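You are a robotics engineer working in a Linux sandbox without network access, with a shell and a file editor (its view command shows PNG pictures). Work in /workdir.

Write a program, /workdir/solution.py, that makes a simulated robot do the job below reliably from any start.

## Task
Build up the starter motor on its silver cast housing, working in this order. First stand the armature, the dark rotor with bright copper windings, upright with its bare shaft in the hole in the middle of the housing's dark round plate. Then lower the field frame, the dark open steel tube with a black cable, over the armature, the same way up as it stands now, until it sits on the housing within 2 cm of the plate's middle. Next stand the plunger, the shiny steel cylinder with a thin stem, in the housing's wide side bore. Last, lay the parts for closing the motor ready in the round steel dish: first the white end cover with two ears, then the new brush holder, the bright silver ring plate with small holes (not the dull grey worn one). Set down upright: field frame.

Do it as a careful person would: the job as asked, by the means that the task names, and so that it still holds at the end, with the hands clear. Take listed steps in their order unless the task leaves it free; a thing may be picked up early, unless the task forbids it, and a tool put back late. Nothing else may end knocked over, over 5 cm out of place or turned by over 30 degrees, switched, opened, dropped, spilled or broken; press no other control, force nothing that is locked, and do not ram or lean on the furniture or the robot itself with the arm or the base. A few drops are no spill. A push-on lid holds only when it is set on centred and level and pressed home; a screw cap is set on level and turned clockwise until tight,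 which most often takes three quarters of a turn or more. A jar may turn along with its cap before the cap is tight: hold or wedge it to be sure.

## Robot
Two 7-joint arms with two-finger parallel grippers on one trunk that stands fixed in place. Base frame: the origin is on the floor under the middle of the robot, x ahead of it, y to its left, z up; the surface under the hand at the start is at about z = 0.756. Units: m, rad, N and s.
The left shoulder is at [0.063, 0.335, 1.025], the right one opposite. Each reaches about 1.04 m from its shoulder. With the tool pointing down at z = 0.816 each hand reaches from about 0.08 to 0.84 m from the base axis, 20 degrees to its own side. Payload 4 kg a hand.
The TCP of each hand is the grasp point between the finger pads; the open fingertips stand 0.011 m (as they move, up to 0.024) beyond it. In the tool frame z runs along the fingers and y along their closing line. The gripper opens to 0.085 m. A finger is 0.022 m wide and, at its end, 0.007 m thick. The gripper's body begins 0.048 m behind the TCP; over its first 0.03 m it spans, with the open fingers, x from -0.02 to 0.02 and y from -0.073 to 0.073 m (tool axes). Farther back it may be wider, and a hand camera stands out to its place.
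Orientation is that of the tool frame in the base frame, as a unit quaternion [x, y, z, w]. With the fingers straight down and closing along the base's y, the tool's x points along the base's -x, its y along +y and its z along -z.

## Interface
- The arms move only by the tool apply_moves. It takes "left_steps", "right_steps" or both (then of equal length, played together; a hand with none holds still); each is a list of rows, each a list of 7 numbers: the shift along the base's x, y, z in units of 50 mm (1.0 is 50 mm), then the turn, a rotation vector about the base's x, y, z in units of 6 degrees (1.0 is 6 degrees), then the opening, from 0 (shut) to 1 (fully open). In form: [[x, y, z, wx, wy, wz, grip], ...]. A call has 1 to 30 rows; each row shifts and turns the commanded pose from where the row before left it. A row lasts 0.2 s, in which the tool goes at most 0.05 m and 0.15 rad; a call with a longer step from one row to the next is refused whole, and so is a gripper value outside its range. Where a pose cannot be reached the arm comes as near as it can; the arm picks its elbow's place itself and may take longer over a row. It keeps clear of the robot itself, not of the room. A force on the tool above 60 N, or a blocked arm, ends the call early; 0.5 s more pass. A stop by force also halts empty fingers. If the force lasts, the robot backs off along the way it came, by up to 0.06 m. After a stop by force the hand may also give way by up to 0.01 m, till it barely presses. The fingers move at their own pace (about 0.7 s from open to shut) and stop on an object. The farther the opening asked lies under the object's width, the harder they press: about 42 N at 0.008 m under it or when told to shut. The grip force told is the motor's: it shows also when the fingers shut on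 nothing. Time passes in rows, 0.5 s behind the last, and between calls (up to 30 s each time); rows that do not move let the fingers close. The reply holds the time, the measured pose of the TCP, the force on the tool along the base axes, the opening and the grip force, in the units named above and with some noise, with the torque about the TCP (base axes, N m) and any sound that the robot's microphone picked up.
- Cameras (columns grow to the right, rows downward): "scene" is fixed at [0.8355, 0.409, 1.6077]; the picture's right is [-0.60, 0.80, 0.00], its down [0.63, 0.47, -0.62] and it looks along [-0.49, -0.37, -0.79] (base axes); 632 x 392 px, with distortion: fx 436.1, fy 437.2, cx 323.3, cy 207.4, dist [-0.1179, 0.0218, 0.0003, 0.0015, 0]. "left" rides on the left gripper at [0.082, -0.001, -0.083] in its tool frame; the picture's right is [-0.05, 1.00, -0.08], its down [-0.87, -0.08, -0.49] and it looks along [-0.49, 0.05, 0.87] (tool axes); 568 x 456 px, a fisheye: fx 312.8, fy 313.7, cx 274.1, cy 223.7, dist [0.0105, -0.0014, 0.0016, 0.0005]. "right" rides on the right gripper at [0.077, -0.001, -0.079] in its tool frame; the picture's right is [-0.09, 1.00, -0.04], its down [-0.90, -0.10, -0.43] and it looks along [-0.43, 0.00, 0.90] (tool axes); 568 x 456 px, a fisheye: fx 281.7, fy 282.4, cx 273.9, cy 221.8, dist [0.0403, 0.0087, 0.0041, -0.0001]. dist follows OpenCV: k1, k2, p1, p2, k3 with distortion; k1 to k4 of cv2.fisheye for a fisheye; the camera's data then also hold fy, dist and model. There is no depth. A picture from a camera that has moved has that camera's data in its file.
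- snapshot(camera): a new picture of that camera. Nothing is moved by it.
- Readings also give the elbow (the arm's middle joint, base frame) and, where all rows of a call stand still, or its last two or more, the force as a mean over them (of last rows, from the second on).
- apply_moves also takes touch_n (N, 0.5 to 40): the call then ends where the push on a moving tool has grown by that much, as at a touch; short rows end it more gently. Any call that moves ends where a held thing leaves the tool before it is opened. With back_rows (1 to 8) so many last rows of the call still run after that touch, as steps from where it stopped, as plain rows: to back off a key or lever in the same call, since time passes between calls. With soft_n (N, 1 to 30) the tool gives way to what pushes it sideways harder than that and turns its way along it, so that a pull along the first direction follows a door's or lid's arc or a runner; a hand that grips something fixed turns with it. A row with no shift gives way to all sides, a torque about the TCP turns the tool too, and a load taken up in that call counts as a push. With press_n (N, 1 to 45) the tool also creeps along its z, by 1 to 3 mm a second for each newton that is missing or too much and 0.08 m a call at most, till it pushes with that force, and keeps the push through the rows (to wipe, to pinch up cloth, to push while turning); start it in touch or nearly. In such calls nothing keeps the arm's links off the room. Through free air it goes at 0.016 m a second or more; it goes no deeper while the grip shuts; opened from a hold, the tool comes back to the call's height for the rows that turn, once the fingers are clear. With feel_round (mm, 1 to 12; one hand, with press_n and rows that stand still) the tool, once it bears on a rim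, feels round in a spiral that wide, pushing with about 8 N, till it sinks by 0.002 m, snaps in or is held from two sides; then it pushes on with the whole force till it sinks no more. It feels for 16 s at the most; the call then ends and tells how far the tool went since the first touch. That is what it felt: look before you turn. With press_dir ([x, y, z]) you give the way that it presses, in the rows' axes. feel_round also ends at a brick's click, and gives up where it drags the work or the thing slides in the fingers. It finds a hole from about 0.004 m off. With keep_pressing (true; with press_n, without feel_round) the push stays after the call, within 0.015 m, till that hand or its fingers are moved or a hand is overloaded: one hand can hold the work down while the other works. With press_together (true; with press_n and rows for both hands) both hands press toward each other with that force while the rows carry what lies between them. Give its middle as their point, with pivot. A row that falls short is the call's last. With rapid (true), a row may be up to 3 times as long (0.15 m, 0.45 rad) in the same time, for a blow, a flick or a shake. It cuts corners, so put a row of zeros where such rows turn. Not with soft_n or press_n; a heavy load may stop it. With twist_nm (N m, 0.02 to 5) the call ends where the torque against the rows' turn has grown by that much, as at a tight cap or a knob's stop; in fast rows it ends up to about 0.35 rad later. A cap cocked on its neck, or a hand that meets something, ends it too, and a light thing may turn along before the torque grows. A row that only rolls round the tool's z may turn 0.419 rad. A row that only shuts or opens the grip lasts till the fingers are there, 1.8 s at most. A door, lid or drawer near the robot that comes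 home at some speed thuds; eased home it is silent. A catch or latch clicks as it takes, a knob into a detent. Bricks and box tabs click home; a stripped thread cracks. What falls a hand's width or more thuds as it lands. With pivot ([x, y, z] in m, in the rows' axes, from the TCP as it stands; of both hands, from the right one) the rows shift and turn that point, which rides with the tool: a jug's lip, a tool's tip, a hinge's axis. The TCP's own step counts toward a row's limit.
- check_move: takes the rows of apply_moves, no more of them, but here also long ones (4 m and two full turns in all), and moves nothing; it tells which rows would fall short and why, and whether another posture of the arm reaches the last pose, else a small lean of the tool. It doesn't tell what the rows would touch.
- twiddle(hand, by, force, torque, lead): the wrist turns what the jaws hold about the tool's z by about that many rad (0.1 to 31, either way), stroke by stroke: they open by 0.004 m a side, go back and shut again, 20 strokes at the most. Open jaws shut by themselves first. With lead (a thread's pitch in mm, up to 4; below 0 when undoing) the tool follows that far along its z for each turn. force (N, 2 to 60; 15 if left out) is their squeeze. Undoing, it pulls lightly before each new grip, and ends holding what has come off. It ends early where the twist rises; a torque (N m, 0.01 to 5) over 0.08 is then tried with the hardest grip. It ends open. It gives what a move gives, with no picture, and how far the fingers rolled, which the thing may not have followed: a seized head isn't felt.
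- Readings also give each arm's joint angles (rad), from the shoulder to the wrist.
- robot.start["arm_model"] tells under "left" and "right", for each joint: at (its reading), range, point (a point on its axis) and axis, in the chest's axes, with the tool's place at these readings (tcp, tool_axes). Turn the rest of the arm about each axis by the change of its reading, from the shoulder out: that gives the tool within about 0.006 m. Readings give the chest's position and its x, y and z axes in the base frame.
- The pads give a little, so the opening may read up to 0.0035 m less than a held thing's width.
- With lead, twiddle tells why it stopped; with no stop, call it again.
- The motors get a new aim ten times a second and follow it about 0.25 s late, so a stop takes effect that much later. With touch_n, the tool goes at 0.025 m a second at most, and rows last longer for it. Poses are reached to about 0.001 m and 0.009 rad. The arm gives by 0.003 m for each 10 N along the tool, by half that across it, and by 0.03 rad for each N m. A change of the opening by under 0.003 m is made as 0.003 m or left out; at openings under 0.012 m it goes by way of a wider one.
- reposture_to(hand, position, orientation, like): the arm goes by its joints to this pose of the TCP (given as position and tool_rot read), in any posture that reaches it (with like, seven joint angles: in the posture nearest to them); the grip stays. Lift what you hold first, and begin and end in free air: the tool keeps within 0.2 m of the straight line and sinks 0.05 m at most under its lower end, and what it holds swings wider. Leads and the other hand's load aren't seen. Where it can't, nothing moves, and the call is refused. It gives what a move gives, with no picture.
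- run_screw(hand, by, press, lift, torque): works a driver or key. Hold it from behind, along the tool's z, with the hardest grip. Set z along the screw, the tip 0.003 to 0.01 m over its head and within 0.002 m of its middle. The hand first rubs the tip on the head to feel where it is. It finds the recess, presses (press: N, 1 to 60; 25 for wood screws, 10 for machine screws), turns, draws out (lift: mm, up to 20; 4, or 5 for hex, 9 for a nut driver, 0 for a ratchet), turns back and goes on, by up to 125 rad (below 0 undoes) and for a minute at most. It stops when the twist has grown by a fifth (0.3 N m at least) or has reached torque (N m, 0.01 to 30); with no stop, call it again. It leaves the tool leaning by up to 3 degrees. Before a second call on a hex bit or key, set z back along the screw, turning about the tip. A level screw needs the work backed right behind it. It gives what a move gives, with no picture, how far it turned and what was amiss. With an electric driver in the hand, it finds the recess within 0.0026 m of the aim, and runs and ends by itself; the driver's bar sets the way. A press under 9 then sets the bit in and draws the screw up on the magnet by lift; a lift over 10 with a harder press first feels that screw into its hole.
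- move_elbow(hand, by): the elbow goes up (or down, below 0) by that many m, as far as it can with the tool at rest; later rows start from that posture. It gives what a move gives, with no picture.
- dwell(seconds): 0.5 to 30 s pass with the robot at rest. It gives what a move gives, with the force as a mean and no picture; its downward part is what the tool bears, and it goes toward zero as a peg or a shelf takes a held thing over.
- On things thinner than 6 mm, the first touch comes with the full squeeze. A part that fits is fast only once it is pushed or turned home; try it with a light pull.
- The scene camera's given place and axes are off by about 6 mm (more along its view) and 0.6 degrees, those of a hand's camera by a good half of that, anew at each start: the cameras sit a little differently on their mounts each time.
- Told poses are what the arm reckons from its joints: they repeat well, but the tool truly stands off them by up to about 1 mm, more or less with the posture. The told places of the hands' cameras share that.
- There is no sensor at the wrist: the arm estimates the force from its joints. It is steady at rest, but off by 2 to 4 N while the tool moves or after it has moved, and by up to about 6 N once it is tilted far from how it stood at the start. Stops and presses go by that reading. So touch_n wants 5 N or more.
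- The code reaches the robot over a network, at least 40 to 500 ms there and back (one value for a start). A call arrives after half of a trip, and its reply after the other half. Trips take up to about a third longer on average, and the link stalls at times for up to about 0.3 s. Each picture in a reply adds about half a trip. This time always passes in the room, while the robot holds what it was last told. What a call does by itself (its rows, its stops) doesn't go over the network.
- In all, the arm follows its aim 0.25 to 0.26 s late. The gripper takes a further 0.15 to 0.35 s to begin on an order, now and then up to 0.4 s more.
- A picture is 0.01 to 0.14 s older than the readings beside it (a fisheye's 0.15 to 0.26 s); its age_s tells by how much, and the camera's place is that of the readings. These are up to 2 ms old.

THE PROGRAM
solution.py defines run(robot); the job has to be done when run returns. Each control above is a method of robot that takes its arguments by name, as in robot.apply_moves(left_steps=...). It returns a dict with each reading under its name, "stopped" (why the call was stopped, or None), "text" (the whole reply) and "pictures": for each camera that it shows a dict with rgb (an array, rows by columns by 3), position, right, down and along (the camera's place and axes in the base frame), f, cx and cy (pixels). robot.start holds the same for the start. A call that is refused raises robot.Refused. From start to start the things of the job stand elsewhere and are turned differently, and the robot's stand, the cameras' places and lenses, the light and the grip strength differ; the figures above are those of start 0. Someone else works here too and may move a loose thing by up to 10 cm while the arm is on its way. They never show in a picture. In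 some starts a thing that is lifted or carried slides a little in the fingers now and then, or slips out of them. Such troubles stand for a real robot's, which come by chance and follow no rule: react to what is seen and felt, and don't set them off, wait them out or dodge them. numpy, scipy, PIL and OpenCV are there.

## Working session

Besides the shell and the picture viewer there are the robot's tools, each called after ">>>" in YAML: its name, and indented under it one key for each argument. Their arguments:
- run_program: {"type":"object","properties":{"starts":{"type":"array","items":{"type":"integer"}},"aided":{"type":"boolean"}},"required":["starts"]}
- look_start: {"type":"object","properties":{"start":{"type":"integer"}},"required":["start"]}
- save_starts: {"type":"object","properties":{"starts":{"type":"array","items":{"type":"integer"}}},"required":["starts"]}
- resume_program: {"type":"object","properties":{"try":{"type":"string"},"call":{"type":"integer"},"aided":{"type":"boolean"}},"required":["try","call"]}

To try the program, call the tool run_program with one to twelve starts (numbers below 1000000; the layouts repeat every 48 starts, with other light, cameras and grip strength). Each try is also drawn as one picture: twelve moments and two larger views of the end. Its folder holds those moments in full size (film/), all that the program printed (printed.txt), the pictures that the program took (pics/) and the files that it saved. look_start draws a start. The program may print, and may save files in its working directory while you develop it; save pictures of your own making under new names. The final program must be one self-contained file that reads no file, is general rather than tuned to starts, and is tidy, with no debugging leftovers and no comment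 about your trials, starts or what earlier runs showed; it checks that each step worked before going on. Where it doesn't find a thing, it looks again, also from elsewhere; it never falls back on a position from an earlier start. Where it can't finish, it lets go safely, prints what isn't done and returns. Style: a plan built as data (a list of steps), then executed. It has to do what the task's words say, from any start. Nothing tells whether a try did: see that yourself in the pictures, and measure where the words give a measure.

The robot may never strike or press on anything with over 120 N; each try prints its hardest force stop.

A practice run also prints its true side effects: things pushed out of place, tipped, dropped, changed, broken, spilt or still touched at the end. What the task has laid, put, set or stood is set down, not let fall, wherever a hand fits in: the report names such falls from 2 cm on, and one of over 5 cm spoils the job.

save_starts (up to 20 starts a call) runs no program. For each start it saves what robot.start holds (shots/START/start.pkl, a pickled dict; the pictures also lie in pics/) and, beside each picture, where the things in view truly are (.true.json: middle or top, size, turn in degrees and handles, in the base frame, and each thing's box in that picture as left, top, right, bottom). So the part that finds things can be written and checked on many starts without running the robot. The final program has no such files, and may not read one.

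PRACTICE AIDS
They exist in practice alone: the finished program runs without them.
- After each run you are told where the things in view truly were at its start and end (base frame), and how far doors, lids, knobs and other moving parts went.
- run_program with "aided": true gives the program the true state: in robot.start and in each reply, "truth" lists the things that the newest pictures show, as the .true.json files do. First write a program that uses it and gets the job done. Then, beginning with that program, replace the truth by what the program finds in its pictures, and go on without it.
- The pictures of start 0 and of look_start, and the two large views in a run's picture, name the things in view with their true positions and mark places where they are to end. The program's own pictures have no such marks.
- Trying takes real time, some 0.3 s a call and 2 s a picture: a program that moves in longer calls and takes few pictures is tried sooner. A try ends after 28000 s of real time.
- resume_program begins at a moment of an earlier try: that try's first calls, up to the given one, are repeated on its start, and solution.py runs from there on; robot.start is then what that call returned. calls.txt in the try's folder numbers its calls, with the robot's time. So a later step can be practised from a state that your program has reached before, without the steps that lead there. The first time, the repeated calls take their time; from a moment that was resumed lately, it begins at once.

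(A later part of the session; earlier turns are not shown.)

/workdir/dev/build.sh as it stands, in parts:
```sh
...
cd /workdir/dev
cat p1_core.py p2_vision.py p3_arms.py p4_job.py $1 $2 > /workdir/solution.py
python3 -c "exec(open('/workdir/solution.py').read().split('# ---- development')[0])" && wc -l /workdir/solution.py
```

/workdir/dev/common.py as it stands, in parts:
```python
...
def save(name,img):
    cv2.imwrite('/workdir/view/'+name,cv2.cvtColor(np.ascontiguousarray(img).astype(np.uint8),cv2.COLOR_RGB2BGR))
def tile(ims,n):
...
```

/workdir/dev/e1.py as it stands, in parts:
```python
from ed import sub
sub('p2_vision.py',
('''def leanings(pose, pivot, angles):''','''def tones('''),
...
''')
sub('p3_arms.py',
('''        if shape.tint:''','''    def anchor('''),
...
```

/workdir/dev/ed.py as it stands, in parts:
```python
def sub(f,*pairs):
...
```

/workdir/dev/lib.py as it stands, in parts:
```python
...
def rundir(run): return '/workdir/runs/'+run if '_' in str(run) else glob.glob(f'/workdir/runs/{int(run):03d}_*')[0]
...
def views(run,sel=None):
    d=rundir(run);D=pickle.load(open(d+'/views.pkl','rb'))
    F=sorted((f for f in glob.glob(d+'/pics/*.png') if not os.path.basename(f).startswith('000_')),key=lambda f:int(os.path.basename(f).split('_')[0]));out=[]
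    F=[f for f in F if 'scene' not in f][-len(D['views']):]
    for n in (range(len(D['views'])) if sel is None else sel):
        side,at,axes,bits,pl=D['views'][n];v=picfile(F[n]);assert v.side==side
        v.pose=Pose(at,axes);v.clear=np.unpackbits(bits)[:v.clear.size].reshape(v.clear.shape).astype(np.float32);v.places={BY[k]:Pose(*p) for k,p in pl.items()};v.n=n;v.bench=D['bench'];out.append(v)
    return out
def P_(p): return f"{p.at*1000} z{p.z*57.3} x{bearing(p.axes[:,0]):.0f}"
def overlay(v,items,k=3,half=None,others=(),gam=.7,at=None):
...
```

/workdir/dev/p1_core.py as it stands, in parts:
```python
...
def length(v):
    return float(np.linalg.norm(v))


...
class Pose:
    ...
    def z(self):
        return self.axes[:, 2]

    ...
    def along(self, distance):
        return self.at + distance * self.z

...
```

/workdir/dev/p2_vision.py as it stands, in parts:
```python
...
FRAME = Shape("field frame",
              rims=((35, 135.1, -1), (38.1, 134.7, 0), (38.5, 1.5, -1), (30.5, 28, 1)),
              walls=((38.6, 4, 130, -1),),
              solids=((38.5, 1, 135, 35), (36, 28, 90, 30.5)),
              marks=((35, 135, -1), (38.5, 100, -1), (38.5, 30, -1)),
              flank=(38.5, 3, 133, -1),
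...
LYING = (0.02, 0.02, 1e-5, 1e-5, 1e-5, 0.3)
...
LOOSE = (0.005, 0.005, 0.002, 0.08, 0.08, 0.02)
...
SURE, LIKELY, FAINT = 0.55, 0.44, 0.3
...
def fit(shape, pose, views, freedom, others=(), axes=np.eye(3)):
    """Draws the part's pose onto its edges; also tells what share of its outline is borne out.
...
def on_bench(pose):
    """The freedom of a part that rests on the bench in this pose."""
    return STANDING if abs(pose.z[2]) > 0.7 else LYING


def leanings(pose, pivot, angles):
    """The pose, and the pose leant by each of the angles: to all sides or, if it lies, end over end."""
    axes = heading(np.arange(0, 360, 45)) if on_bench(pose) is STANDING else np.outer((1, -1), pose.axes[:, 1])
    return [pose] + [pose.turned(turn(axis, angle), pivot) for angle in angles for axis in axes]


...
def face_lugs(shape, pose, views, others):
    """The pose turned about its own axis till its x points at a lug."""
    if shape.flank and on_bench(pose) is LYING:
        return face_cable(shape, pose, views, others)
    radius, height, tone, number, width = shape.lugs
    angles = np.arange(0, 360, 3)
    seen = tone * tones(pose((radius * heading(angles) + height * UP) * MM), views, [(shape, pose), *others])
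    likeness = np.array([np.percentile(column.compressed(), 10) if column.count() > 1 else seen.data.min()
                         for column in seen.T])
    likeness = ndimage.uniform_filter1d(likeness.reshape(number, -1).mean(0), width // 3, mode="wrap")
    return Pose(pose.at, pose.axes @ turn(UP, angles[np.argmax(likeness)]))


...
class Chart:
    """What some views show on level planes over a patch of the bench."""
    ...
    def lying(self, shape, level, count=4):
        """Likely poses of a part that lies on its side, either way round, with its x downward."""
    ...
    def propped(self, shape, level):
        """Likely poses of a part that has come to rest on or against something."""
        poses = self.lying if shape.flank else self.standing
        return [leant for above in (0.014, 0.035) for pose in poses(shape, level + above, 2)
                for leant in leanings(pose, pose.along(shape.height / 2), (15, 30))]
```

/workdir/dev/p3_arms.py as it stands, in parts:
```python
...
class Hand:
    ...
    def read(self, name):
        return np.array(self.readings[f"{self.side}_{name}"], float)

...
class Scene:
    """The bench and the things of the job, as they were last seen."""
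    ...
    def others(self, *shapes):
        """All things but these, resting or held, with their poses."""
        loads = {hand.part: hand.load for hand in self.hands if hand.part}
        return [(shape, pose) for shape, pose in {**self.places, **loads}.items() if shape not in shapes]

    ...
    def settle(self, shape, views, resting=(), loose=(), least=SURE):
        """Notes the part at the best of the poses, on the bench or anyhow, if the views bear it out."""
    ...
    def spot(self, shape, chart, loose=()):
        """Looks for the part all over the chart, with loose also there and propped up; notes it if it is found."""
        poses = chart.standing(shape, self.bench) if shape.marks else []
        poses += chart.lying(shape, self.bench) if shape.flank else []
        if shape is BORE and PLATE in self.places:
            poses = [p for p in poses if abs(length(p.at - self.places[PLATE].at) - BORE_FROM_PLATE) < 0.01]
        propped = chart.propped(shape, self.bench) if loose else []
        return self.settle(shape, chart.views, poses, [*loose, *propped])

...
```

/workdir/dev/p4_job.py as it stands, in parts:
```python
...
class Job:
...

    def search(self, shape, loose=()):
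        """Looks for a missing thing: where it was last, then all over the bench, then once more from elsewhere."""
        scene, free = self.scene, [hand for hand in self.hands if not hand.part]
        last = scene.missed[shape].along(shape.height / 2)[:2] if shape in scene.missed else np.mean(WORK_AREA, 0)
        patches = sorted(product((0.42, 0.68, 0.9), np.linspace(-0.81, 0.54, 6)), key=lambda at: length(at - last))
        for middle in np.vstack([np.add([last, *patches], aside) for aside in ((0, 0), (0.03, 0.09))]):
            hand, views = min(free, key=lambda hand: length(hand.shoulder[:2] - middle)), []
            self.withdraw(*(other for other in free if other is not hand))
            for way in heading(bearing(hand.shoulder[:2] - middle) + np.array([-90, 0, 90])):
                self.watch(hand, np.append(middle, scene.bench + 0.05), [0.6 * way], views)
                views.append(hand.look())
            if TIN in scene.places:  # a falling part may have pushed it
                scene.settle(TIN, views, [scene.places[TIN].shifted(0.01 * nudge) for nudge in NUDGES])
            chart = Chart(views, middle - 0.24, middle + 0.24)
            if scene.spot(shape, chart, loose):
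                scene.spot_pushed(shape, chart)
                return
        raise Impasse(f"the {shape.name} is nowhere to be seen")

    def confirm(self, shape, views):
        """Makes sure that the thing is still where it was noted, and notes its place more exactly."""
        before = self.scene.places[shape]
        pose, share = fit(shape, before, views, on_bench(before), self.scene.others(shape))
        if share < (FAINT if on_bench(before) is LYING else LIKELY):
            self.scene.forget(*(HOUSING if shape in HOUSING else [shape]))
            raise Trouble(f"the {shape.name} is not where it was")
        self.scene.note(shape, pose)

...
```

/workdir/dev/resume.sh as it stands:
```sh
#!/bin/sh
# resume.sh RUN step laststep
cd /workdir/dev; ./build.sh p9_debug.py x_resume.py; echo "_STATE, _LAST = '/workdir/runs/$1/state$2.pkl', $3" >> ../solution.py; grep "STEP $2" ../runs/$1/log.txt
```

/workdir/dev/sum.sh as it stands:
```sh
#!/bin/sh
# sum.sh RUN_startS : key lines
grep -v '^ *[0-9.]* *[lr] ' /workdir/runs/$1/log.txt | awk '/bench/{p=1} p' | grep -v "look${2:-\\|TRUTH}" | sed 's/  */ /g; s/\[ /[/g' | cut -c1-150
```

View /workdir/runs/060_start316/film.png

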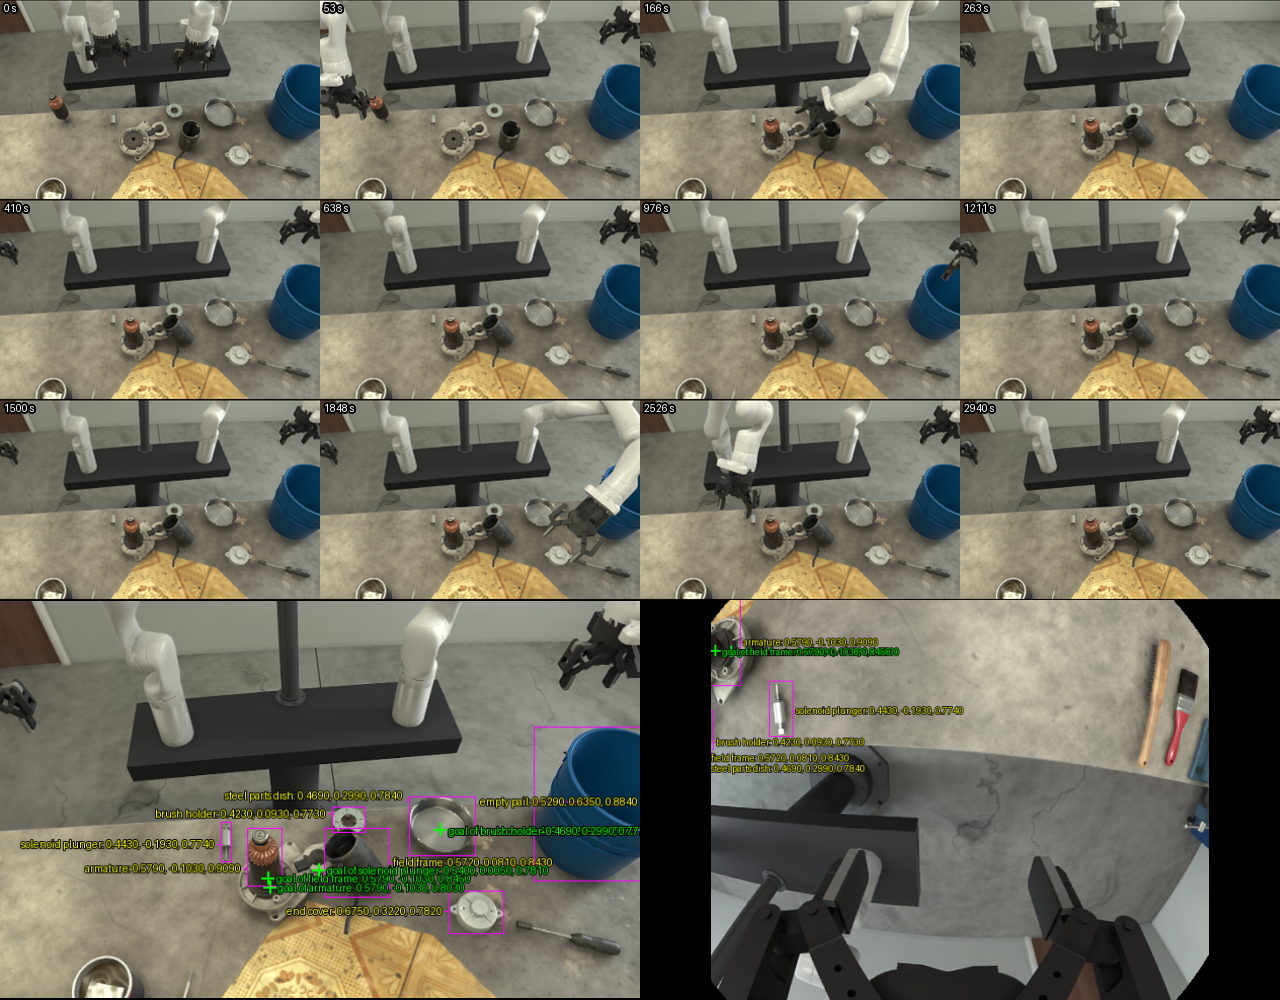

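```bash
cd /workdir/dev; cat t48.py lib.py common.py | cut -c1-260; cat lost.sh
```

```text
from lib import *
import re
class H: part=None
for d in sorted(sum((glob.glob(f'/workdir/runs/{r}') for r in sys.argv[1:]),[])):
    run=os.path.basename(d)
    if not os.path.exists(d+'/views.pkl'): continue
    L=open(d+'/log.txt').read().split('STEP',1)[-1].split('\n');last=[];out=[];want=None
    for l in L:
        w=l.split()
        if 'SEARCH' in l: want=l.split('SEARCH ')[1]
        if len(w)>3 and w[1]=='look' and w[2].isdigit(): last.append(int(w[2]))
        m=want and re.search(rf'settle {want} \[(.*?)\] z\[(.*?)\]',l)
        if m:
            sh=BY[want];want=None;st=[s for s in PLAN if s.part is sh]
            if not st: continue
            at,z=[np.array(g.split(),float) for g in m.groups()]
            V=views(run,last[-3:]);j=Job.__new__(Job);j.scene=S=Scene([]);S.bench=V[0].bench;S.places=dict(V[0].places);S.places.pop(sh,None)
            ok=S.spot(sh,Chart(V,at[:2]/1000-.2,at[:2]/1000+.2),j.seatings(st[0]))
            out.append(f"{sh.name.split()[-1][:4]}:"+(f"{length(S.places[sh].at*1000-at):.0f}/{angle_between(z,S.places[sh].z):.0f}" if ok else 'NONE'))
    if out: print(run[1:].replace('start',''),*out,end=' | ',flush=True)
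from common import *
exec(''.join(open(f'/workdir/dev/{n}.py').read() for n in('p1_core','p2_vision','p3_arms','p4_job')))
import time,sys
np.set_printoptions(precision=1,suppress=True,linewidth=200)
BY={s.name:s for s in SHAPES}
def rundir(run): return '/workdir/runs/'+run if '_' in str(run) else glob.glob(f'/workdir/runs/{int(run):03d}_*')[0]
def picfile(f,corr=None):
    side=f[:-4].split('_')[-1]
    p=json.load(open(f[:-4]+'.json'));p['rgb']=cv2.imread(f)[...,::-1]
    return View(p,side,corr[side] if corr else None)
def pic(run,n,corr=None): return picfile(glob.glob(f'{rundir(run)}/pics/{n:03d}_*.png')[0],corr)
def views(run,sel=None):
    d=rundir(run);D=pickle.load(open(d+'/views.pkl','rb'))
    F=sorted((f for f in glob.glob(d+'/pics/*.png') if not os.path.basename(f).startswith('000_')),key=lambda f:int(os.path.basename(f).split('_')[0]));out=[]
    F=[f for f in F if 'scene' not in f][-len(D['views']):]
    for n in (range(len(D['views'])) if sel is None else sel):
        side,at,axes,bits,pl=D['views'][n];v=picfile(F[n]);assert v.side==side
        v.pose=Pose(at,axes);v.clear=np.unpackbits(bits)[:v.clear.size].reshape(v.clear.shape).astype(np.float32);v.places={BY[k]:Pose(*p) for k,p in pl.items()};v.n=n;v.bench=D['bench'];out.append(v)
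    return out
def P_(p): return f"{p.at*1000} z{p.z*57.3} x{bearing(p.axes[:,0]):.0f}"
def overlay(v,items,k=3,half=None,others=(),gam=.7,at=None):
    im=cv2.resize((255*(v.rgb/255)**gam*(1-(1-v.clear[...,None])*[0,.25,.25])).astype(np.uint8),None,fx=k,fy=k,interpolation=cv2.INTER_CUBIC)
    for sh,pose in items:
        pts,_,_,tone=outline(sh,pose,v.pose.at);ok=in_sight(pts,v,[*items,*others])
        for p,t in zip(v.project(pts)[ok],tone[ok]): cv2.circle(im,tuple(np.round((p+.5)*k-.5).astype(int).tolist()),1 if k>1 else 0,{1:(0,255,0),-1:(255,0,0),0:(0,200,255)}[int(t)],-1)
    if half:
        c=np.round(v.project(items[0][1].along(items[0][0].height*.6) if at is None else at)*k).astype(int);im=np.pad(im,((half*k,)*2,(half*k,)*2,(0,0)));c=np.clip(c,0,[v.rgb.shape[1]*k,v.rgb.shape[0]*k]);im=im[c[1]:c[1]+2*half*k,c[0]:c[0]+2*half*k].copy()
    cv2.putText(im,f"{getattr(v,'n','')} {v.side}",(5,16),0,.5,(255,255,0),2)
    return im
import pickle, json, glob, os, numpy as np, cv2
def load(s):
    return pickle.load(open(f'/workdir/shots/{s}/start.pkl','rb'))
def truth(s):
    d={}
    for c in ('scene','left','right'):
        for t in json.load(open(f'/workdir/shots/{s}/pics/000_{c}.true.json'))['things']:
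            d.setdefault(t['name'],dict(t))
            if 'box' in t: d[t['name']]['box_'+c]=t['box']
    return d
def save(name,img):
    cv2.imwrite('/workdir/view/'+name,cv2.cvtColor(np.ascontiguousarray(img).astype(np.uint8),cv2.COLOR_RGB2BGR))
def tile(ims,n):
    h=max(i.shape[0] for i in ims); w=max(i.shape[1] for i in ims)
    rows=(len(ims)+n-1)//n
    out=np.zeros((rows*h,n*w,3),np.uint8)
    for k,i in enumerate(ims):
        if i.ndim==2: i=np.dstack([i]*3)
        out[k//n*h:k//n*h+i.shape[0],k%n*w:k%n*w+i.shape[1]]=i
    return out
#!/bin/sh
# lost.sh RUN step last SHAPE : resume build in which SHAPE has gone missing
./resume.sh $1 $2 $3
cat >> ../solution.py <<E
_find=Job.find; _once=[1]
def _f(j,st):
    if _once:
        _once.pop(); j.scene.forget($4); j.let_go=0.93
    return _find(j,st)
Job.find=_f
E
sed -i 's/    del PLAN\[_LAST + 1:\]/    del PLAN[_LAST + 1:]; del PLAN[:n]/' ../solution.py
```

```bash
cd /workdir/dev; cat > t52.py <<'E'
from lib import *
run='060_start316'
L=open(rundir(run)+'/log.txt').read().split('STEP 1',1)[-1].split('\n');last=[];groups=[]
for l in L:
    w=l.split()
    if len(w)>3 and w[1]=='look' and w[2].isdigit(): last.append(int(w[2]))
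    if 'settle field frame' in l: groups.append(last[-3:])
print(len(groups))
ims=[]
for g in groups[:5]+groups[10:12]:
    V=views(run,g);S=Scene([]);S.bench=V[0].bench;S.places=dict(V[0].places);S.places.pop(FRAME,None)
    at=np.array([.587,.122]);C=Chart(V,at-.24,at+.24);O=S.others()
    res=[]
    for name,src in (('stand',C.standing),('lie',C.lying)):
        for above in (0,0.014,0.035):
            t=time.time();r=[]
            for pose in src(FRAME,S.bench+above,2):
                for k,le in enumerate(leanings(pose,pose.along(FRAME.height/2),(15,30))):
                    p,s=fit(FRAME,le,V,LOOSE,O);r.append((s,k,p))
            s,k,p=max(r,key=lambda x:x[0]);p2,s2=fit(FRAME,p,V,LOOSE,O)
            print(g[0],name,above,round(s,2),round(s2,2),k,P_(p2),p2.along(.0675)*1000,round(time.time()-t,1));res.append((s2,p2))
    p=max(res,key=lambda x:x[0])[1]
    if len(ims)<6: ims+=[overlay(v,[(FRAME,p)],2,110) for v in V]
save('a.png',tile(ims,3))
E
python3 t52.py
```

```text
124
20 stand 0 0.39 0.4 13 [ 566.9 -109.1  772. ] z[ 3.6 29.2 49.2] x-1 [571.1 -74.7 830. ] 1.5
20 stand 0.014 0.42 0.41 13 [ 567.1 -101.8  784.8] z[ 4.2 29.3 49.1] x-0 [572.1 -67.4 842.6] 1.6
20 stand 0.035 0.34 0.3 8 [588.7 -98.7 797.9] z[-12.2  -8.3  55.4] x-1 [ 574.3 -108.4  863.1] 1.5
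20 lie 0 0.34 0.36 4 [590.2 128.8 759.9] z[-19.3 -43.8  31.6] x-110 [567.5  77.2 797.1] 1.0
20 lie 0.014 0.38 0.37 4 [590.  140.3 790.4] z[-19.2 -47.4  25.8] x-114 [567.4  84.4 820.8] 1.0
20 lie 0.035 0.45 0.46 4 [585.1 128.  795.5] z[-18.5 -43.4  32.6] x-111 [563.4  77.  833.8] 1.0
23 stand 0 0.45 0.48 5 [ 604.8 -111.2  763.9] z[-11.6  17.2  53.4] x1 [591.2 -90.9 826.8] 1.6
23 stand 0.014 0.4 0.37 0 [575.8 -75.5 771.3] z[ 2.2 -0.6 57.3] x0 [578.4 -76.3 838.7] 1.7
23 stand 0.035 0.4 0.4 6 [ 587.4 -109.4  798.2] z[-9.4  8.3 55.9] x1 [576.3 -99.6 864.1] 1.7
23 lie 0 0.35 0.35 0 [496.   77.9 808.2] z[ 49.5 -27.9  -7.3] x143 [554.4  45.  799.6] 1.1
23 lie 0.014 0.3 0.31 0 [630.6  95.8 813.6] z[-50.3 -27.4  -0.3] x55 [571.3  63.5 813.2] 1.1
23 lie 0.035 0.32 0.33 0 [603.3 138.1 836.9] z[-33.7 -46.3  -1. ] x41 [563.6  83.6 835.7] 1.1
26 stand 0 0.53 0.5 13 [ 576.8 -163.1  784. ] z[ 1.7 41.3 39.6] x-0 [ 578.8 -114.4  830.7] 1.6
26 stand 0.014 0.36 0.35 13 [582.1 -55.  774.2] z[-1.2 15.1 55.3] x-0 [580.7 -37.3 839.3] 1.7
26 stand 0.035 0.41 0.42 12 [570.5 -17.8 806.2] z[15.7 23.9 49.7] x-5 [589.   10.4 864.7] 1.6
26 lie 0 0.42 0.44 4 [617.8 -19.3 761.2] z[-41.9 -20.6  33.2] x-164 [568.4 -43.6 800.2] 1.1
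26 lie 0.014 0.52 0.47 4 [584.5 132.3 786.5] z[-14.7 -45.1  32.1] x-100 [567.1  79.1 824.3] 1.1
26 lie 0.035 0.43 0.43 4 [575.6 108.9 810.4] z[-13.7 -50.2  24. ] x-104 [559.4  49.8 838.7] 1.1
29 stand 0 0.38 0.37 8 [573.7 -63.2 760.3] z[ -5.1 -13.5  55.5] x-1 [567.8 -79.2 825.6] 1.8
29 stand 0.014 0.35 0.34 13 [547.   14.9 773.9] z[ 1.2 26.5 50.8] x-0 [548.5  46.1 833.8] 1.8
29 stand 0.035 0.44 0.48 16 [603.5 -84.3 795.8] z[-21.7 -17.7  50. ] x-3 [ 577.9 -105.1  854.7] 1.8
29 lie 0 0.3 0.31 2 [632.3 101.6 786.8] z[-42.7 -34.7  15.9] x-153 [582.   60.7 805.5] 1.1
29 lie 0.014 0.3 0.29 4 [625.3  92.3 785.6] z[-42.7 -29.2  24.6] x-133 [575.   58.  814.6] 1.2
29 lie 0.035 0.31 0.32 4 [556.3 125.5 792.6] z[ 19.8 -43.9  31. ] x-49 [579.7  73.8 829.1] 1.1
32 stand 0 0.4 0.38 1 [563.1 -30.7 764.5] z[  6.1 -10.9  55.9] x-0 [570.3 -43.5 830.4] 1.7
32 stand 0.014 0.33 0.33 7 [605.4  32.1 774. ] z[-12.3  -1.2  55.9] x-0 [590.8  30.7 839.9] 1.9
32 stand 0.035 0.3 0.3 14 [583.4 -10.5 810.1] z[-20.4  22.3  48.7] x5 [559.4  15.8 867.4] 1.9
32 lie 0 0.42 0.4 4 [589.1 130.9 764.2] z[-21.7 -44.2  29.2] x-104 [563.5  78.8 798.7] 1.2
32 lie 0.014 0.37 0.37 4 [587.3 127.1 771.2] z[-21.4 -43.1  31.2] x-105 [562.1  76.3 807.9] 1.1
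32 lie 0.035 0.31 0.3 0 [612.6  19.9 834.5] z[-32.1  47.4  -1.6] x-13 [574.8  75.7 832.7] 1.2
51 stand 0 0.47 0.5 15 [614.6 -95.1 766.9] z[-24.6  -4.7  51.5] x-2 [ 585.6 -100.6  827.6] 1.8
51 stand 0.014 0.5 0.46 7 [600.7 -95.8 771.4] z[-17.3  -4.3  54.4] x-1 [ 580.3 -100.9  835.6] 1.9
51 stand 0.035 0.47 0.47 14 [ 604.1 -119.7  804.9] z[-20.8  16.4  50.8] x3 [ 579.5 -100.3  864.7] 1.8
51 lie 0 0.34 0.36 3 [534.2  24.6 826.2] z[ 46.2  19.4 -27.7] x-158 [588.7  47.4 793.6] 1.1
51 lie 0.014 0.34 0.33 1 [541.4 -25.  828. ] z[ 40.2  38.8 -12.6] x-127 [588.8  20.7 813.1] 1.2
51 lie 0.035 0.37 0.38 0 [ 666.7 -152.8  840.7] z[-44.7  35.5  -5.2] x-25 [ 614.  -111.   834.5] 1.0
54 stand 0 0.46 0.43 5 [ 604.5 -108.7  762.4] z[-11.6  15.8  53.9] x1 [590.9 -90.1 825.8] 1.7
54 stand 0.014 0.37 0.34 4 [574.2 -80.8 776.3] z[ 6.5  7.6 56.4] x-1 [581.8 -71.8 842.8] 1.7
54 stand 0.035 0.39 0.42 8 [587.9 -91.9 797.9] z[-10.  -11.9  55.1] x-1 [ 576.1 -106.   862.8] 1.7
54 lie 0 0.31 0.31 0 [498.5  47.3 804.8] z[53.3 20.5 -4.4] x-140 [561.3  71.4 799.7] 1.1
54 lie 0.014 0.37 0.36 2 [603.4 144.7 802.9] z[-32.3 -46.4   9.3] x-153 [565.4  90.1 813.9] 1.1
54 lie 0.035 0.35 0.34 4 [592.8 130.1 801.9] z[-26.  -40.5  31.1] x-137 [562.2  82.4 838.5] 1.1
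```

```bash
cd /workdir/dev; cat > t52.py <<'E'
from lib import *
run='060_start316'
L=open(rundir(run)+'/log.txt').read().split('STEP 1',1)[-1].split('\n');last=[];groups=[]
for l in L:
    w=l.split()
    if len(w)>3 and w[1]=='look' and w[2].isdigit(): last.append(int(w[2]))
    if 'settle field frame' in l: groups.append(last[-3:])
ims=[]
for g in groups[:6]+groups[10:13]:
    V=views(run,g);S=Scene([]);S.bench=V[0].bench;S.places=dict(V[0].places);S.places.pop(FRAME,None)
    at=np.array([.587,.122]);C=Chart(V,at-.24,at+.24);O=S.others()
    res=[]
    for above in (0.014,0.035):
        t=time.time();r=[]
        for pose in C.lying(FRAME,S.bench+above,2):
            for k,le in enumerate(leanings(pose,pose.along(FRAME.height/2),(15,30,45,60))):
                p,s=fit(FRAME,le,V,LOOSE,O);r.append((s,k,p))
        s,k,p=max(r,key=lambda x:x[0]);p2,s2=fit(FRAME,p,V,LOOSE,O);p3,s3=fit(FRAME,p2,V,LOOSE,O)
        print(g[0],above,round(s,2),round(s2,2),round(s3,2),k,P_(p3),p3.along(.0675)*1000,round(time.time()-t,1));res.append((s3,p3))
    p=max(res,key=lambda x:x[0])[1]
    if len(ims)<6: ims+=[overlay(v,[(FRAME,p)],2,110) for v in V]
save('a.png',tile(ims,3))
E
python3 t52.py
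```

```text
20 0.014 0.51 0.51 0.51 7 [547.6  45.8 873.3] z[ 16.5  32.2 -44.4] x-110 [567.1  83.8 821. ] 2.0
20 0.035 0.73 0.67 0.67 8 [582.1 116.7 784.4] z[-15.4 -30.8  45.8] x-111 [563.9  80.5 838.4] 2.0
23 0.014 0.4 0.63 0.61 6 [581.9 117.2 781.8] z[-15.1 -30.4  46.2] x-134 [564.1  81.4 836.2] 2.0
23 0.035 0.61 0.63 0.62 8 [581.9 117.2 782.6] z[-15.  -30.3  46.2] x-132 [564.2  81.5 837.1] 2.0
26 0.014 0.56 0.56 0.57 7 [553.9  61.6 882.6] z[ 13.3  25.8 -49.4] x-102 [569.6  92.  824.5] 2.0
26 0.035 0.54 0.56 0.57 7 [554.   61.9 883.2] z[ 13.2  25.6 -49.5] x-102 [569.6  92.1 824.9] 2.0
29 0.014 0.3 0.29 0.28 4 [626.7  93.4 786. ] z[-43.  -29.5  23.8] x-133 [576.1  58.7 814.1] 2.0
29 0.035 0.31 0.32 0.33 4 [557.  125.2 792.4] z[ 19.2 -44.1  31.1] x-47 [579.6  73.2 829. ] 1.9
32 0.014 0.37 0.37 0.38 4 [586.7 126.8 774.5] z[-21.5 -44.   29.8] x-105 [561.4  75.  809.6] 2.1
32 0.035 0.31 0.3 0.32 0 [612.   19.2 832. ] z[-31.2  48.1  -0.8] x9 [575.3  75.8 831.1] 2.0
35 0.014 0.42 0.42 0.42 2 [812.7 112.3 812.8] z[-55.7 -13.3   2.6] x-143 [747.1  96.6 815.8] 2.0
35 0.035 0.35 0.36 0.36 0 [703.6  85.  832.1] z[55.9 12.4  2. ] x19 [769.5  99.6 834.4] 2.0
51 0.014 0.34 0.34 0.34 6 [625.1  62.4 764.9] z[-36.8 -17.9  40.1] x-146 [581.8  41.3 812.2] 2.0
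51 0.035 0.45 0.44 0.42 8 [ 639.4 -136.2  781.1] z[-25.5  21.6  46.5] x144 [ 609.4 -110.8  835.9] 1.9
54 0.014 0.38 0.63 0.61 6 [582.  117.3 782.6] z[-15.1 -30.5  46.1] x-134 [564.2  81.4 836.8] 2.0
54 0.035 0.59 0.59 0.59 7 [547.9  51.4 897.6] z[ 14.2  27.1 -48.5] x-131 [564.6  83.3 840.5] 2.0
57 0.014 0.32 0.31 0.32 8 [608.2  80.9 759.3] z[-25.9 -15.8  48.6] x-140 [577.7  62.3 816.6] 2.0
57 0.035 0.32 0.32 0.36 8 [601.1  53.3 777. ] z[-23.3  -5.4  52.1] x-147 [573.6  47.  838.3] 2.1
```

View /workdir/view/a.png

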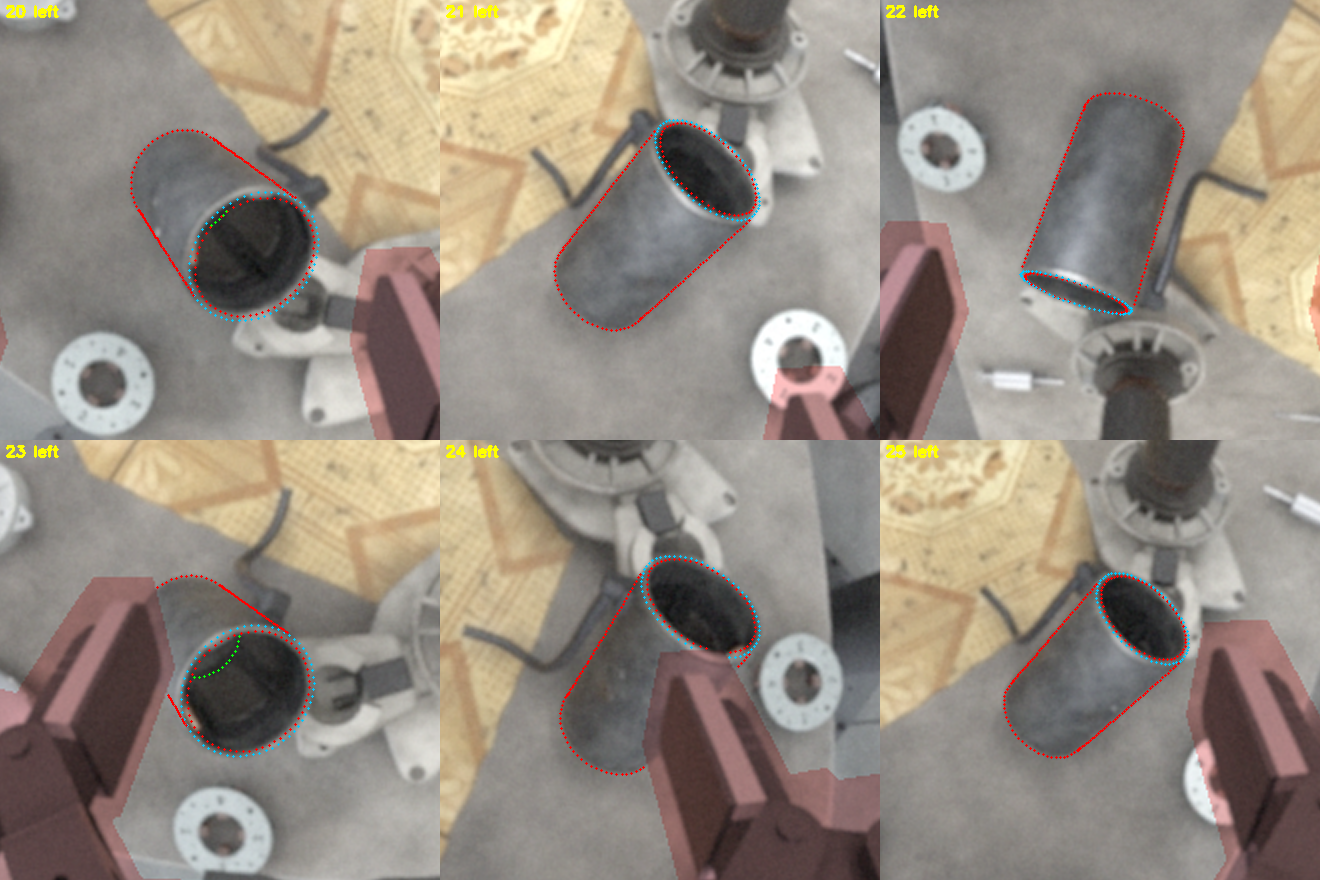

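```bash
cd /workdir/dev; cat > /tmp/e.py <<'E'
from ed import sub
sub('p2_vision.py',
'''        poses = self.lying if shape.flank else self.standing
        return [leant for above in (0.014, 0.035) for pose in poses(shape, level + above, 2)
                for leant in leanings(pose, pose.along(shape.height / 2), (15, 30))]''',
'''        poses, angles = (self.lying, (15, 30, 45, 60, 75)) if shape.flank else (self.standing, (15, 30))
        return [leant for above in (0.014, 0.035) for pose in poses(shape, level + above, 2)
                for leant in leanings(pose, pose.along(shape.height / 2), angles)]''',
'''    if shape.flank and on_bench(pose) is LYING:
        return face_cable''','''    if shape.flank and pose.z[2] < 0.9:
        return face_cable''')
sub('p3_arms.py',
'''        """Looks for the part all over the chart, with loose also there and propped up; notes it if it is found."""''',
'''        """Looks for the part on the bench all over the chart, and at the loose poses; notes it if it is found."""''',
'''        propped = chart.propped(shape, self.bench) if loose else []
        return self.settle(shape, chart.views, poses, [*loose, *propped])''',
'''        return self.settle(shape, chart.views, poses, loose)''')
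sub('p4_job.py',
'''    def search(self, shape, loose=()):
        """Looks for a missing thing: where it was last, then all over the bench, then once more from elsewhere."""''',
'''    def search(self, shape, seatings=()):
        """Looks for a missing thing: where it was last, then all over the bench, then once more from elsewhere.

        With seatings, it may have fallen: into one of these poses, or against something.
        """''',
'''            if scene.spot(shape, chart, loose):
''','''            loose = [pose for pose in seatings if length(pose.at[:2] - middle) < 0.2]
            if scene.spot(shape, chart, loose + (chart.propped(shape, scene.bench) if seatings else [])):
''',
'''(FAINT if on_bench(before) is LYING else LIKELY)''','''(LIKELY if abs(before.z[2]) > 0.9 else FAINT)''')
E
PYTHONPATH=. python3 /tmp/e.py; ./sum.sh 060_start314 | awk '/STEP 1/,/STEP 2/' | grep -v 'grease'; grep -B3 -A4 TROUBLE ../runs/060_start322/log.txt | sed 's/  */ /g' | cut -c1-200; cat x_weak.py x_block.py | head -30
```

```text
 157.6 STEP 1 field frame call 71
 172.9 GRIP field frame left 105 -48 50 [635.3 77.2 860.2] z[27.9 -32.1 -38.3] x-49 0.5s
 172.9 confirm field frame [0.71] [-0.6 -0.4 -0. ]
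 187.7 TROUBLE the field frame has slipped from the fingers [635.7 73.8 890.7] []
 195.7 SEARCH field frame
 207.8 settle field frame [627.4 54.4 752.7] z[0. 0. 57.3] x-87 [0.65, 0.45, 0.44, 0.42, 0.39, 0.39] 3.8s
 221.7 GRIP field frame left 105 -48 50 [625.1 56.1 860.2] z[34. -25.6 -38.3] x-37 0.6s
 221.7 confirm field frame [0.7] [-0.8 -1.1 -0. ]
 249.1 confirm housing [0.77] [-0.7 -1.1 0. ]
 249.1 hold [-77.4 0.6 75. ] z[42.5 -0. -38.4] x61 -> [-81.5 -0.9 77.9] z[42.8 1.1 -38.1] x62 [0.66, 0.63, 0.61, 0.5, 0.46, 0.46]
 258.4 confirm housing [0.75] [0.1 0. 0. ]
 258.4 hold [-81.5 -0.9 77.9] z[42.8 1.1 -38.1] x62 -> [-83.1 -1.3 78.6] z[42.7 0.5 -38.2] x61 [0.68, 0.6, 0.49, 0.48, 0.48, 0.46]
 288.1 settle field frame [601.3 -174.8 833.6] z[-0.5 0.6 57.3] x-75 [0.64, 0.47, 0.43, 0.43, 0.43, 0.41] 0.6s
 288.1 ERROR field frame 0.12
 288.1 ERROR field frame 0.12
 288.1 fall -3
 288.1 STEP 2 plunger call 137
 371.5 l 4 [606.8 268.3 809.2] z[ 0.2 -0. -57.3] x78 F [ 1.5 -0.8 0.5] w41.7 e5/55 
 373.6 l 4 [607.6 268.4 809.2] z[ 0.2 -0. -57.3] x78 F [ 1.2 -0.5 1. ] w36.0 e5/55 
 375.4 l 10 [607.6 269. 831.1] z[ 0.2 -0. -57.3] x78 F [ 0.9 -0.4 -1.4] w20.7 e5/56 stopped in row 6 (left hand): the held thing left the tool; the commanded pose is now the measured one
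 375.4 TROUBLE stopped in row 6 (left hand): the held thing left the tool; the commanded pose is now the measured one []
 376.9 l 4 [607.8 269. 831.4] z[ 0.2 -0. -57.3] x78 F [ 0.9 -0.3 -1.3] w24.8 e5/56 
 379.0 l 4 [607.8 269. 831.4] z[ 0.2 -0. -57.3] x78 F [ 0.8 -0.2 -1.4] w63.6 e5/56 
 382.6 l 14 T [607.7 269.1 896.2] z[ 0.3 -0. -57.3] x78 F [ 0.6 -0.2 -0.3] w63.6 e5/59 
 382.6 SEARCH end cover
--
 474.9 l 4 [421.1 168.6 780.7] z[ -0.1 0.3 -57.3] x-30 F [ 0.6 -1.4 0.5] w80.1 e6/60 
 477.0 l 4 [421.1 168.6 781. ] z[ -0. 0.4 -57.3] x-30 F [ 0.5 -1.5 0.8] w74.8 e6/60 
 478.7 l 10 [420.8 168.1 802.8] z[ 0.1 0.2 -57.3] x-30 F [ 0.2 -1.4 0.3] w59.2 e6/62 stopped in row 6 (left hand): the held thing left the tool; the commanded pose is now the measured one
 478.7 TROUBLE stopped in row 6 (left hand): the held thing left the tool; the commanded pose is now the measured one []
 480.6 l 4 [420.8 168.2 802.7] z[ -0.1 0.3 -57.3] x-30 F [ 0.1 -1.5 0.2] w63.2 e6/62 
 482.6 l 4 [420.8 168.2 802.7] z[ -0.1 0.3 -57.3] x-30 F [ 0.1 -1.5 0.2] w85.2 e6/62 
 485.9 l 13 T [420.9 167.4 867.9] z[ 0.1 0.2 -57.3] x-30 F [ 1.2 0.4 -1.4] w85.2 e6/64 
 485.9 SEARCH brush holder

def _run(robot):
    S = pickle.load(open('/workdir/runs/055_start301/state0.pkl', 'rb'))
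    robot.start['arm_model'] = S['model']
    robot.start['pictures'] = {c: robot.snapshot(camera=c)['pictures'][c] for c in ('left', 'right')}
    job = j = Job(robot); hand = job.hands[1]; step = PLAN[0]; by = {s.name: s for s in SHAPES}
    j.scene.bench, j.scene.free, j.scene.pail = S['bench'], S['free'], S['pail']
    j.scene.places = {by[k]: Pose(*p) for k, p in S['places'].items() if k != 'armature'}
    for h, c in zip(j.hands, S['corr']): h.correction = Pose(*c)
    hand.grip = step.grips[5]; hand.part = ARMATURE; hand.hold = hand.grip.tool(0).inverse(); hand.opening = 0.0166
    hand.source = hand.load.at_height(j.scene.bench)
    _wrap(Job, 'lean_in', None, lambda *a: print('try', end=' '))
    for _ in range(5):
        job.put(step, hand); print('IN', round((hand.load.at[2] - j.scene.bench) * 1000))
        hand.go(hand.pose.shifted(0.07 * UP), speed=0.02)

def run(robot):
    import pickle
    robot.start.setdefault('arm_model', pickle.load(open('/workdir/shots/3/start.pkl','rb'))['arm_model']) if 'arm_model' not in robot.start else None
    robot.start['pictures'] = {s: robot.snapshot(camera=s)['pictures'][s] for s in ('left','right')}
    job = Job(robot); h = job.hands[1]; h.opening = 0.062
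    np.set_printoptions(precision=1, suppress=True, linewidth=200)
    def show(tag):
        e, w, t = h.read('elbow') - h.shoulder, h.pose.along(-h.links[2]) - h.shoulder, h.pose.at - h.shoulder
        u = unit(e[:2]); tau = (19.5*e + 19.5*w + 27.3*t)[:2] @ u
        print(tag, h.pose.at*1000, f'p{angle_between(h.pose.z,-UP):.0f}', 'q', np.degrees(h.read('joint angles')).round(0), 'F', h.read('wrist_force')[2], f'r{length(t[:2]):.3f} tau {tau:.1f}')
    show('start'); p = h.pose; u = unit((p.at - h.shoulder) * [1, 1, 0])
    def to(g, s=0.006):
        r = h.play(h.rows([g], s, 2, False) + h.still(2)); return str(r)[:7]
    for i in range(1, 8):
```

```bash
cd /workdir/dev; ./lost.sh 060_start316 1 2 FRAME; sed -n 82,92p ../runs/060_start316/calls.txt | cut -c1-120
```

```text
1631 /workdir/solution.py
 161.1 STEP 1 field frame call 71
82 183.5 s apply_moves
83 185.0 s apply_moves
84 186.8 s apply_moves
85 189.5 s apply_moves
86 189.8 s check_move
87 191.3 s apply_moves
88 193.2 s apply_moves
89 195.2 s apply_moves
90 198.7 s apply_moves
91 199.1 s check_move
92 204.1 s apply_moves
```

>>> resume_program:
  try: "060_start316"
  call: 90

```text
start 316: the program ran to its end; ended at 400 s after 99 calls; force stops 0; side effects: none; picture: runs/061_start316/film.png
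truly, at the start (base frame, m): armature middle [0.419, -0.41, 0.869], turned 124.0 degrees; housing bearing bore top [0.579, -0.103, 0.803], turned -92.0 degrees; field frame middle [0.596, 0.123, 0.831], turned 1.0 degrees; field frame seat top [0.579, -0.103, 0.845], turned -92.0 degrees; solenoid plunger middle [0.443, -0.193, 0.774], turned -91.0 degrees; end cover middle [0.675, 0.322, 0.782], turned -103.0 degrees; screw dish top [0.469, 0.299, 0.777], turned 104.0 degrees; brush holder middle [0.423, 0.093, 0.773], turned 89.0 degrees; number one carbon brush middle [0.423, 0.114, 0.772], slid to -0.0 (shut 0.0, open 0.007); number four carbon brush middle [0.444, 0.092, 0.772], slid to -0.0 (shut 0.0, open 0.007); shift lever middle [0.543, -0.005, 0.798], turned to -0.0 degrees (shut 0.0, open 25.0); steel parts dish middle [0.469, 0.299, 0.784], turned 104.0 degrees; field lead middle [0.648, 0.083, 0.805]; drive housing middle [0.563, -0.056, 0.806], turned -92.0 degrees
truly, at the end (base frame, m): armature middle [0.579, -0.103, 0.909], turned -178.0 degrees; housing bearing bore top [0.579, -0.104, 0.803], turned -92.0 degrees; field frame middle [0.587, -0.1, 0.913], turned 33.0 degrees; field frame seat top [0.579, -0.104, 0.845], turned -92.0 degrees; solenoid plunger middle [0.54, 0.005, 0.832], turned -70.0 degrees; plunger bore top [0.54, 0.005, 0.781], turned -92.0 degrees; end cover middle [0.675, 0.322, 0.782], turned -103.0 degrees; screw dish top [0.469, 0.299, 0.777], turned 104.0 degrees; brush holder middle [0.423, 0.093, 0.773], turned 89.0 degrees; empty pail middle [0.529, 0.635, 0.884], turned 125.0 degrees; steel parts dish middle [0.469, 0.299, 0.784], turned 104.0 degrees
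truly, parts that move: number one carbon brush slides from 0 (shut) to 7 (open) mm: -0 at the start, -0 to -0 on the way, -0 at the end; number four carbon brush slides from 0 (shut) to 7 (open) mm: -0 at the start, -0 to -0 on the way, -0 at the end; shift lever turns from 0 (shut) to 25 (open) degrees: -0 at the start, -0 to -0 on the way, -0 at the end; number two carbon brush slides from 0 (shut) to 7 (open) mm: -0 at the start, -0 to -0 on the way, -0 at the end; number three carbon brush slides from 0 (shut) to 7 (open) mm: -0 at the start, -0 to -0 on the way, -0 at the end; empty pail handle turns from 0 (shut) to 236 (open) degrees: -0 at the start, -0 to -0 on the way, -0 at the end
done: lower the field frame over the armature
done: stand the plunger in the side bore
```

```bash
cd /workdir/dev; ./sum.sh 061_start316 | grep -v grease | head -30; git status 2>/dev/null | head -3; grep -n "seatings" p4_job.py | head
```

```text
 198.7 bench 0.7623946072729741
 198.7 STEP 0 field frame call 2
 198.7 SEARCH field frame
 216.3 settle field frame [582. 115.8 783. ] z[-14.9 -28.8 47.3] x-26 [0.72, 0.67, 0.64, 0.49, 0.47, 0.46] 5.0s
 232.0 GRIP field frame left 105 -48 -40 [552.8 64.1 872.7] z[29.9 -15.3 -46.4] x-82 1.0s
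 232.0 confirm field frame [0.63] [-0.4 0.3 0. ]
 257.0 confirm housing [0.56] [-0.6 0.2 0. ]
 257.0 hold [-78.5 0.2 74.4] z[42.7 0.2 -38.2] x-51 -> [-63.5 1.2 95.2] z[32.7 -0.5 -47.1] x-45 [0.83, 0.82, 0.82, 0.81, 0.65, 0.5]
 270.9 confirm housing [0.69] [-0.1 0.2 -0. ]
 270.9 hold [-63.5 1.2 95.2] z[32.7 -0.5 -47.1] x-45 -> [-65.4 2.6 97.5] z[33.2 -0.9 -46.7] x-46 [0.69, 0.62, 0.58, 0.46, 0.44, 0.42]
 296.5 settle field frame [577.9 -104.8 844.5] z[0.7 0.6 57.3] x-0 [0.83, 0.45, 0.42, 0.42, 0.41, 0.4] 0.5s
 296.5 ERROR field frame 0.16
 296.5 ERROR field frame 0.16
 296.5 fall 2
 296.5 STEP 1 plunger call 47
 314.8 GRIP plunger left 71 -55 0 [411.2 -192.6 790.5] z[32.9 -0.2 -46.9] x180 0.1s
 314.8 confirm plunger [0.59] [-0.6 0.9 0. ]
 346.2 confirm side bore [0.81] [-0.3 0.3 0. ]
 346.2 hold [-58.4 0.4 61.3] z[47.1 -0.1 -32.6] x-0 -> [-58.8 0.2 63.3] z[45.8 -0. -34.4] x-0 [0.75, 0.75, 0.73, 0.55, 0.52, 0.51]
 353.1 confirm side bore [0.76] [-0. -0.1 0. ]
 353.1 hold [-58.8 0.2 63.3] z[45.8 -0. -34.4] x-0 -> [-58.8 -0.1 63.3] z[45.9 0.1 -34.3] x-0 [0.71, 0.69, 0.61, 0.56, 0.55, 0.54]
 376.9 drift [0.3 0.5 -0.2]
 384.0 settle plunger [543.9 3.8 782.3] z[-3.5 1.4 57.2] x-70 [0.76, 0.73, 0.64, 0.59, 0.57, 0.56] 0.4s
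 384.0 ERROR plunger 0.56
 384.0 ERROR plunger 0.56
 384.0 fall 0
 400.2 END
212:    def search(self, shape, seatings=()):
215:        With seatings, it may have fallen: into one of these poses, or against something.
229:            loose = [pose for pose in seatings if length(pose.at[:2] - middle) < 0.2]
230:            if scene.spot(shape, chart, loose + (chart.propped(shape, scene.bench) if seatings else [])):
266:    def seatings(self, step):
516:            self.search(step.part, self.seatings(step))
530:        self.scene.settle(step.part, self.views_of(step.seat), loose=self.seatings(step), least=LIKELY)
```

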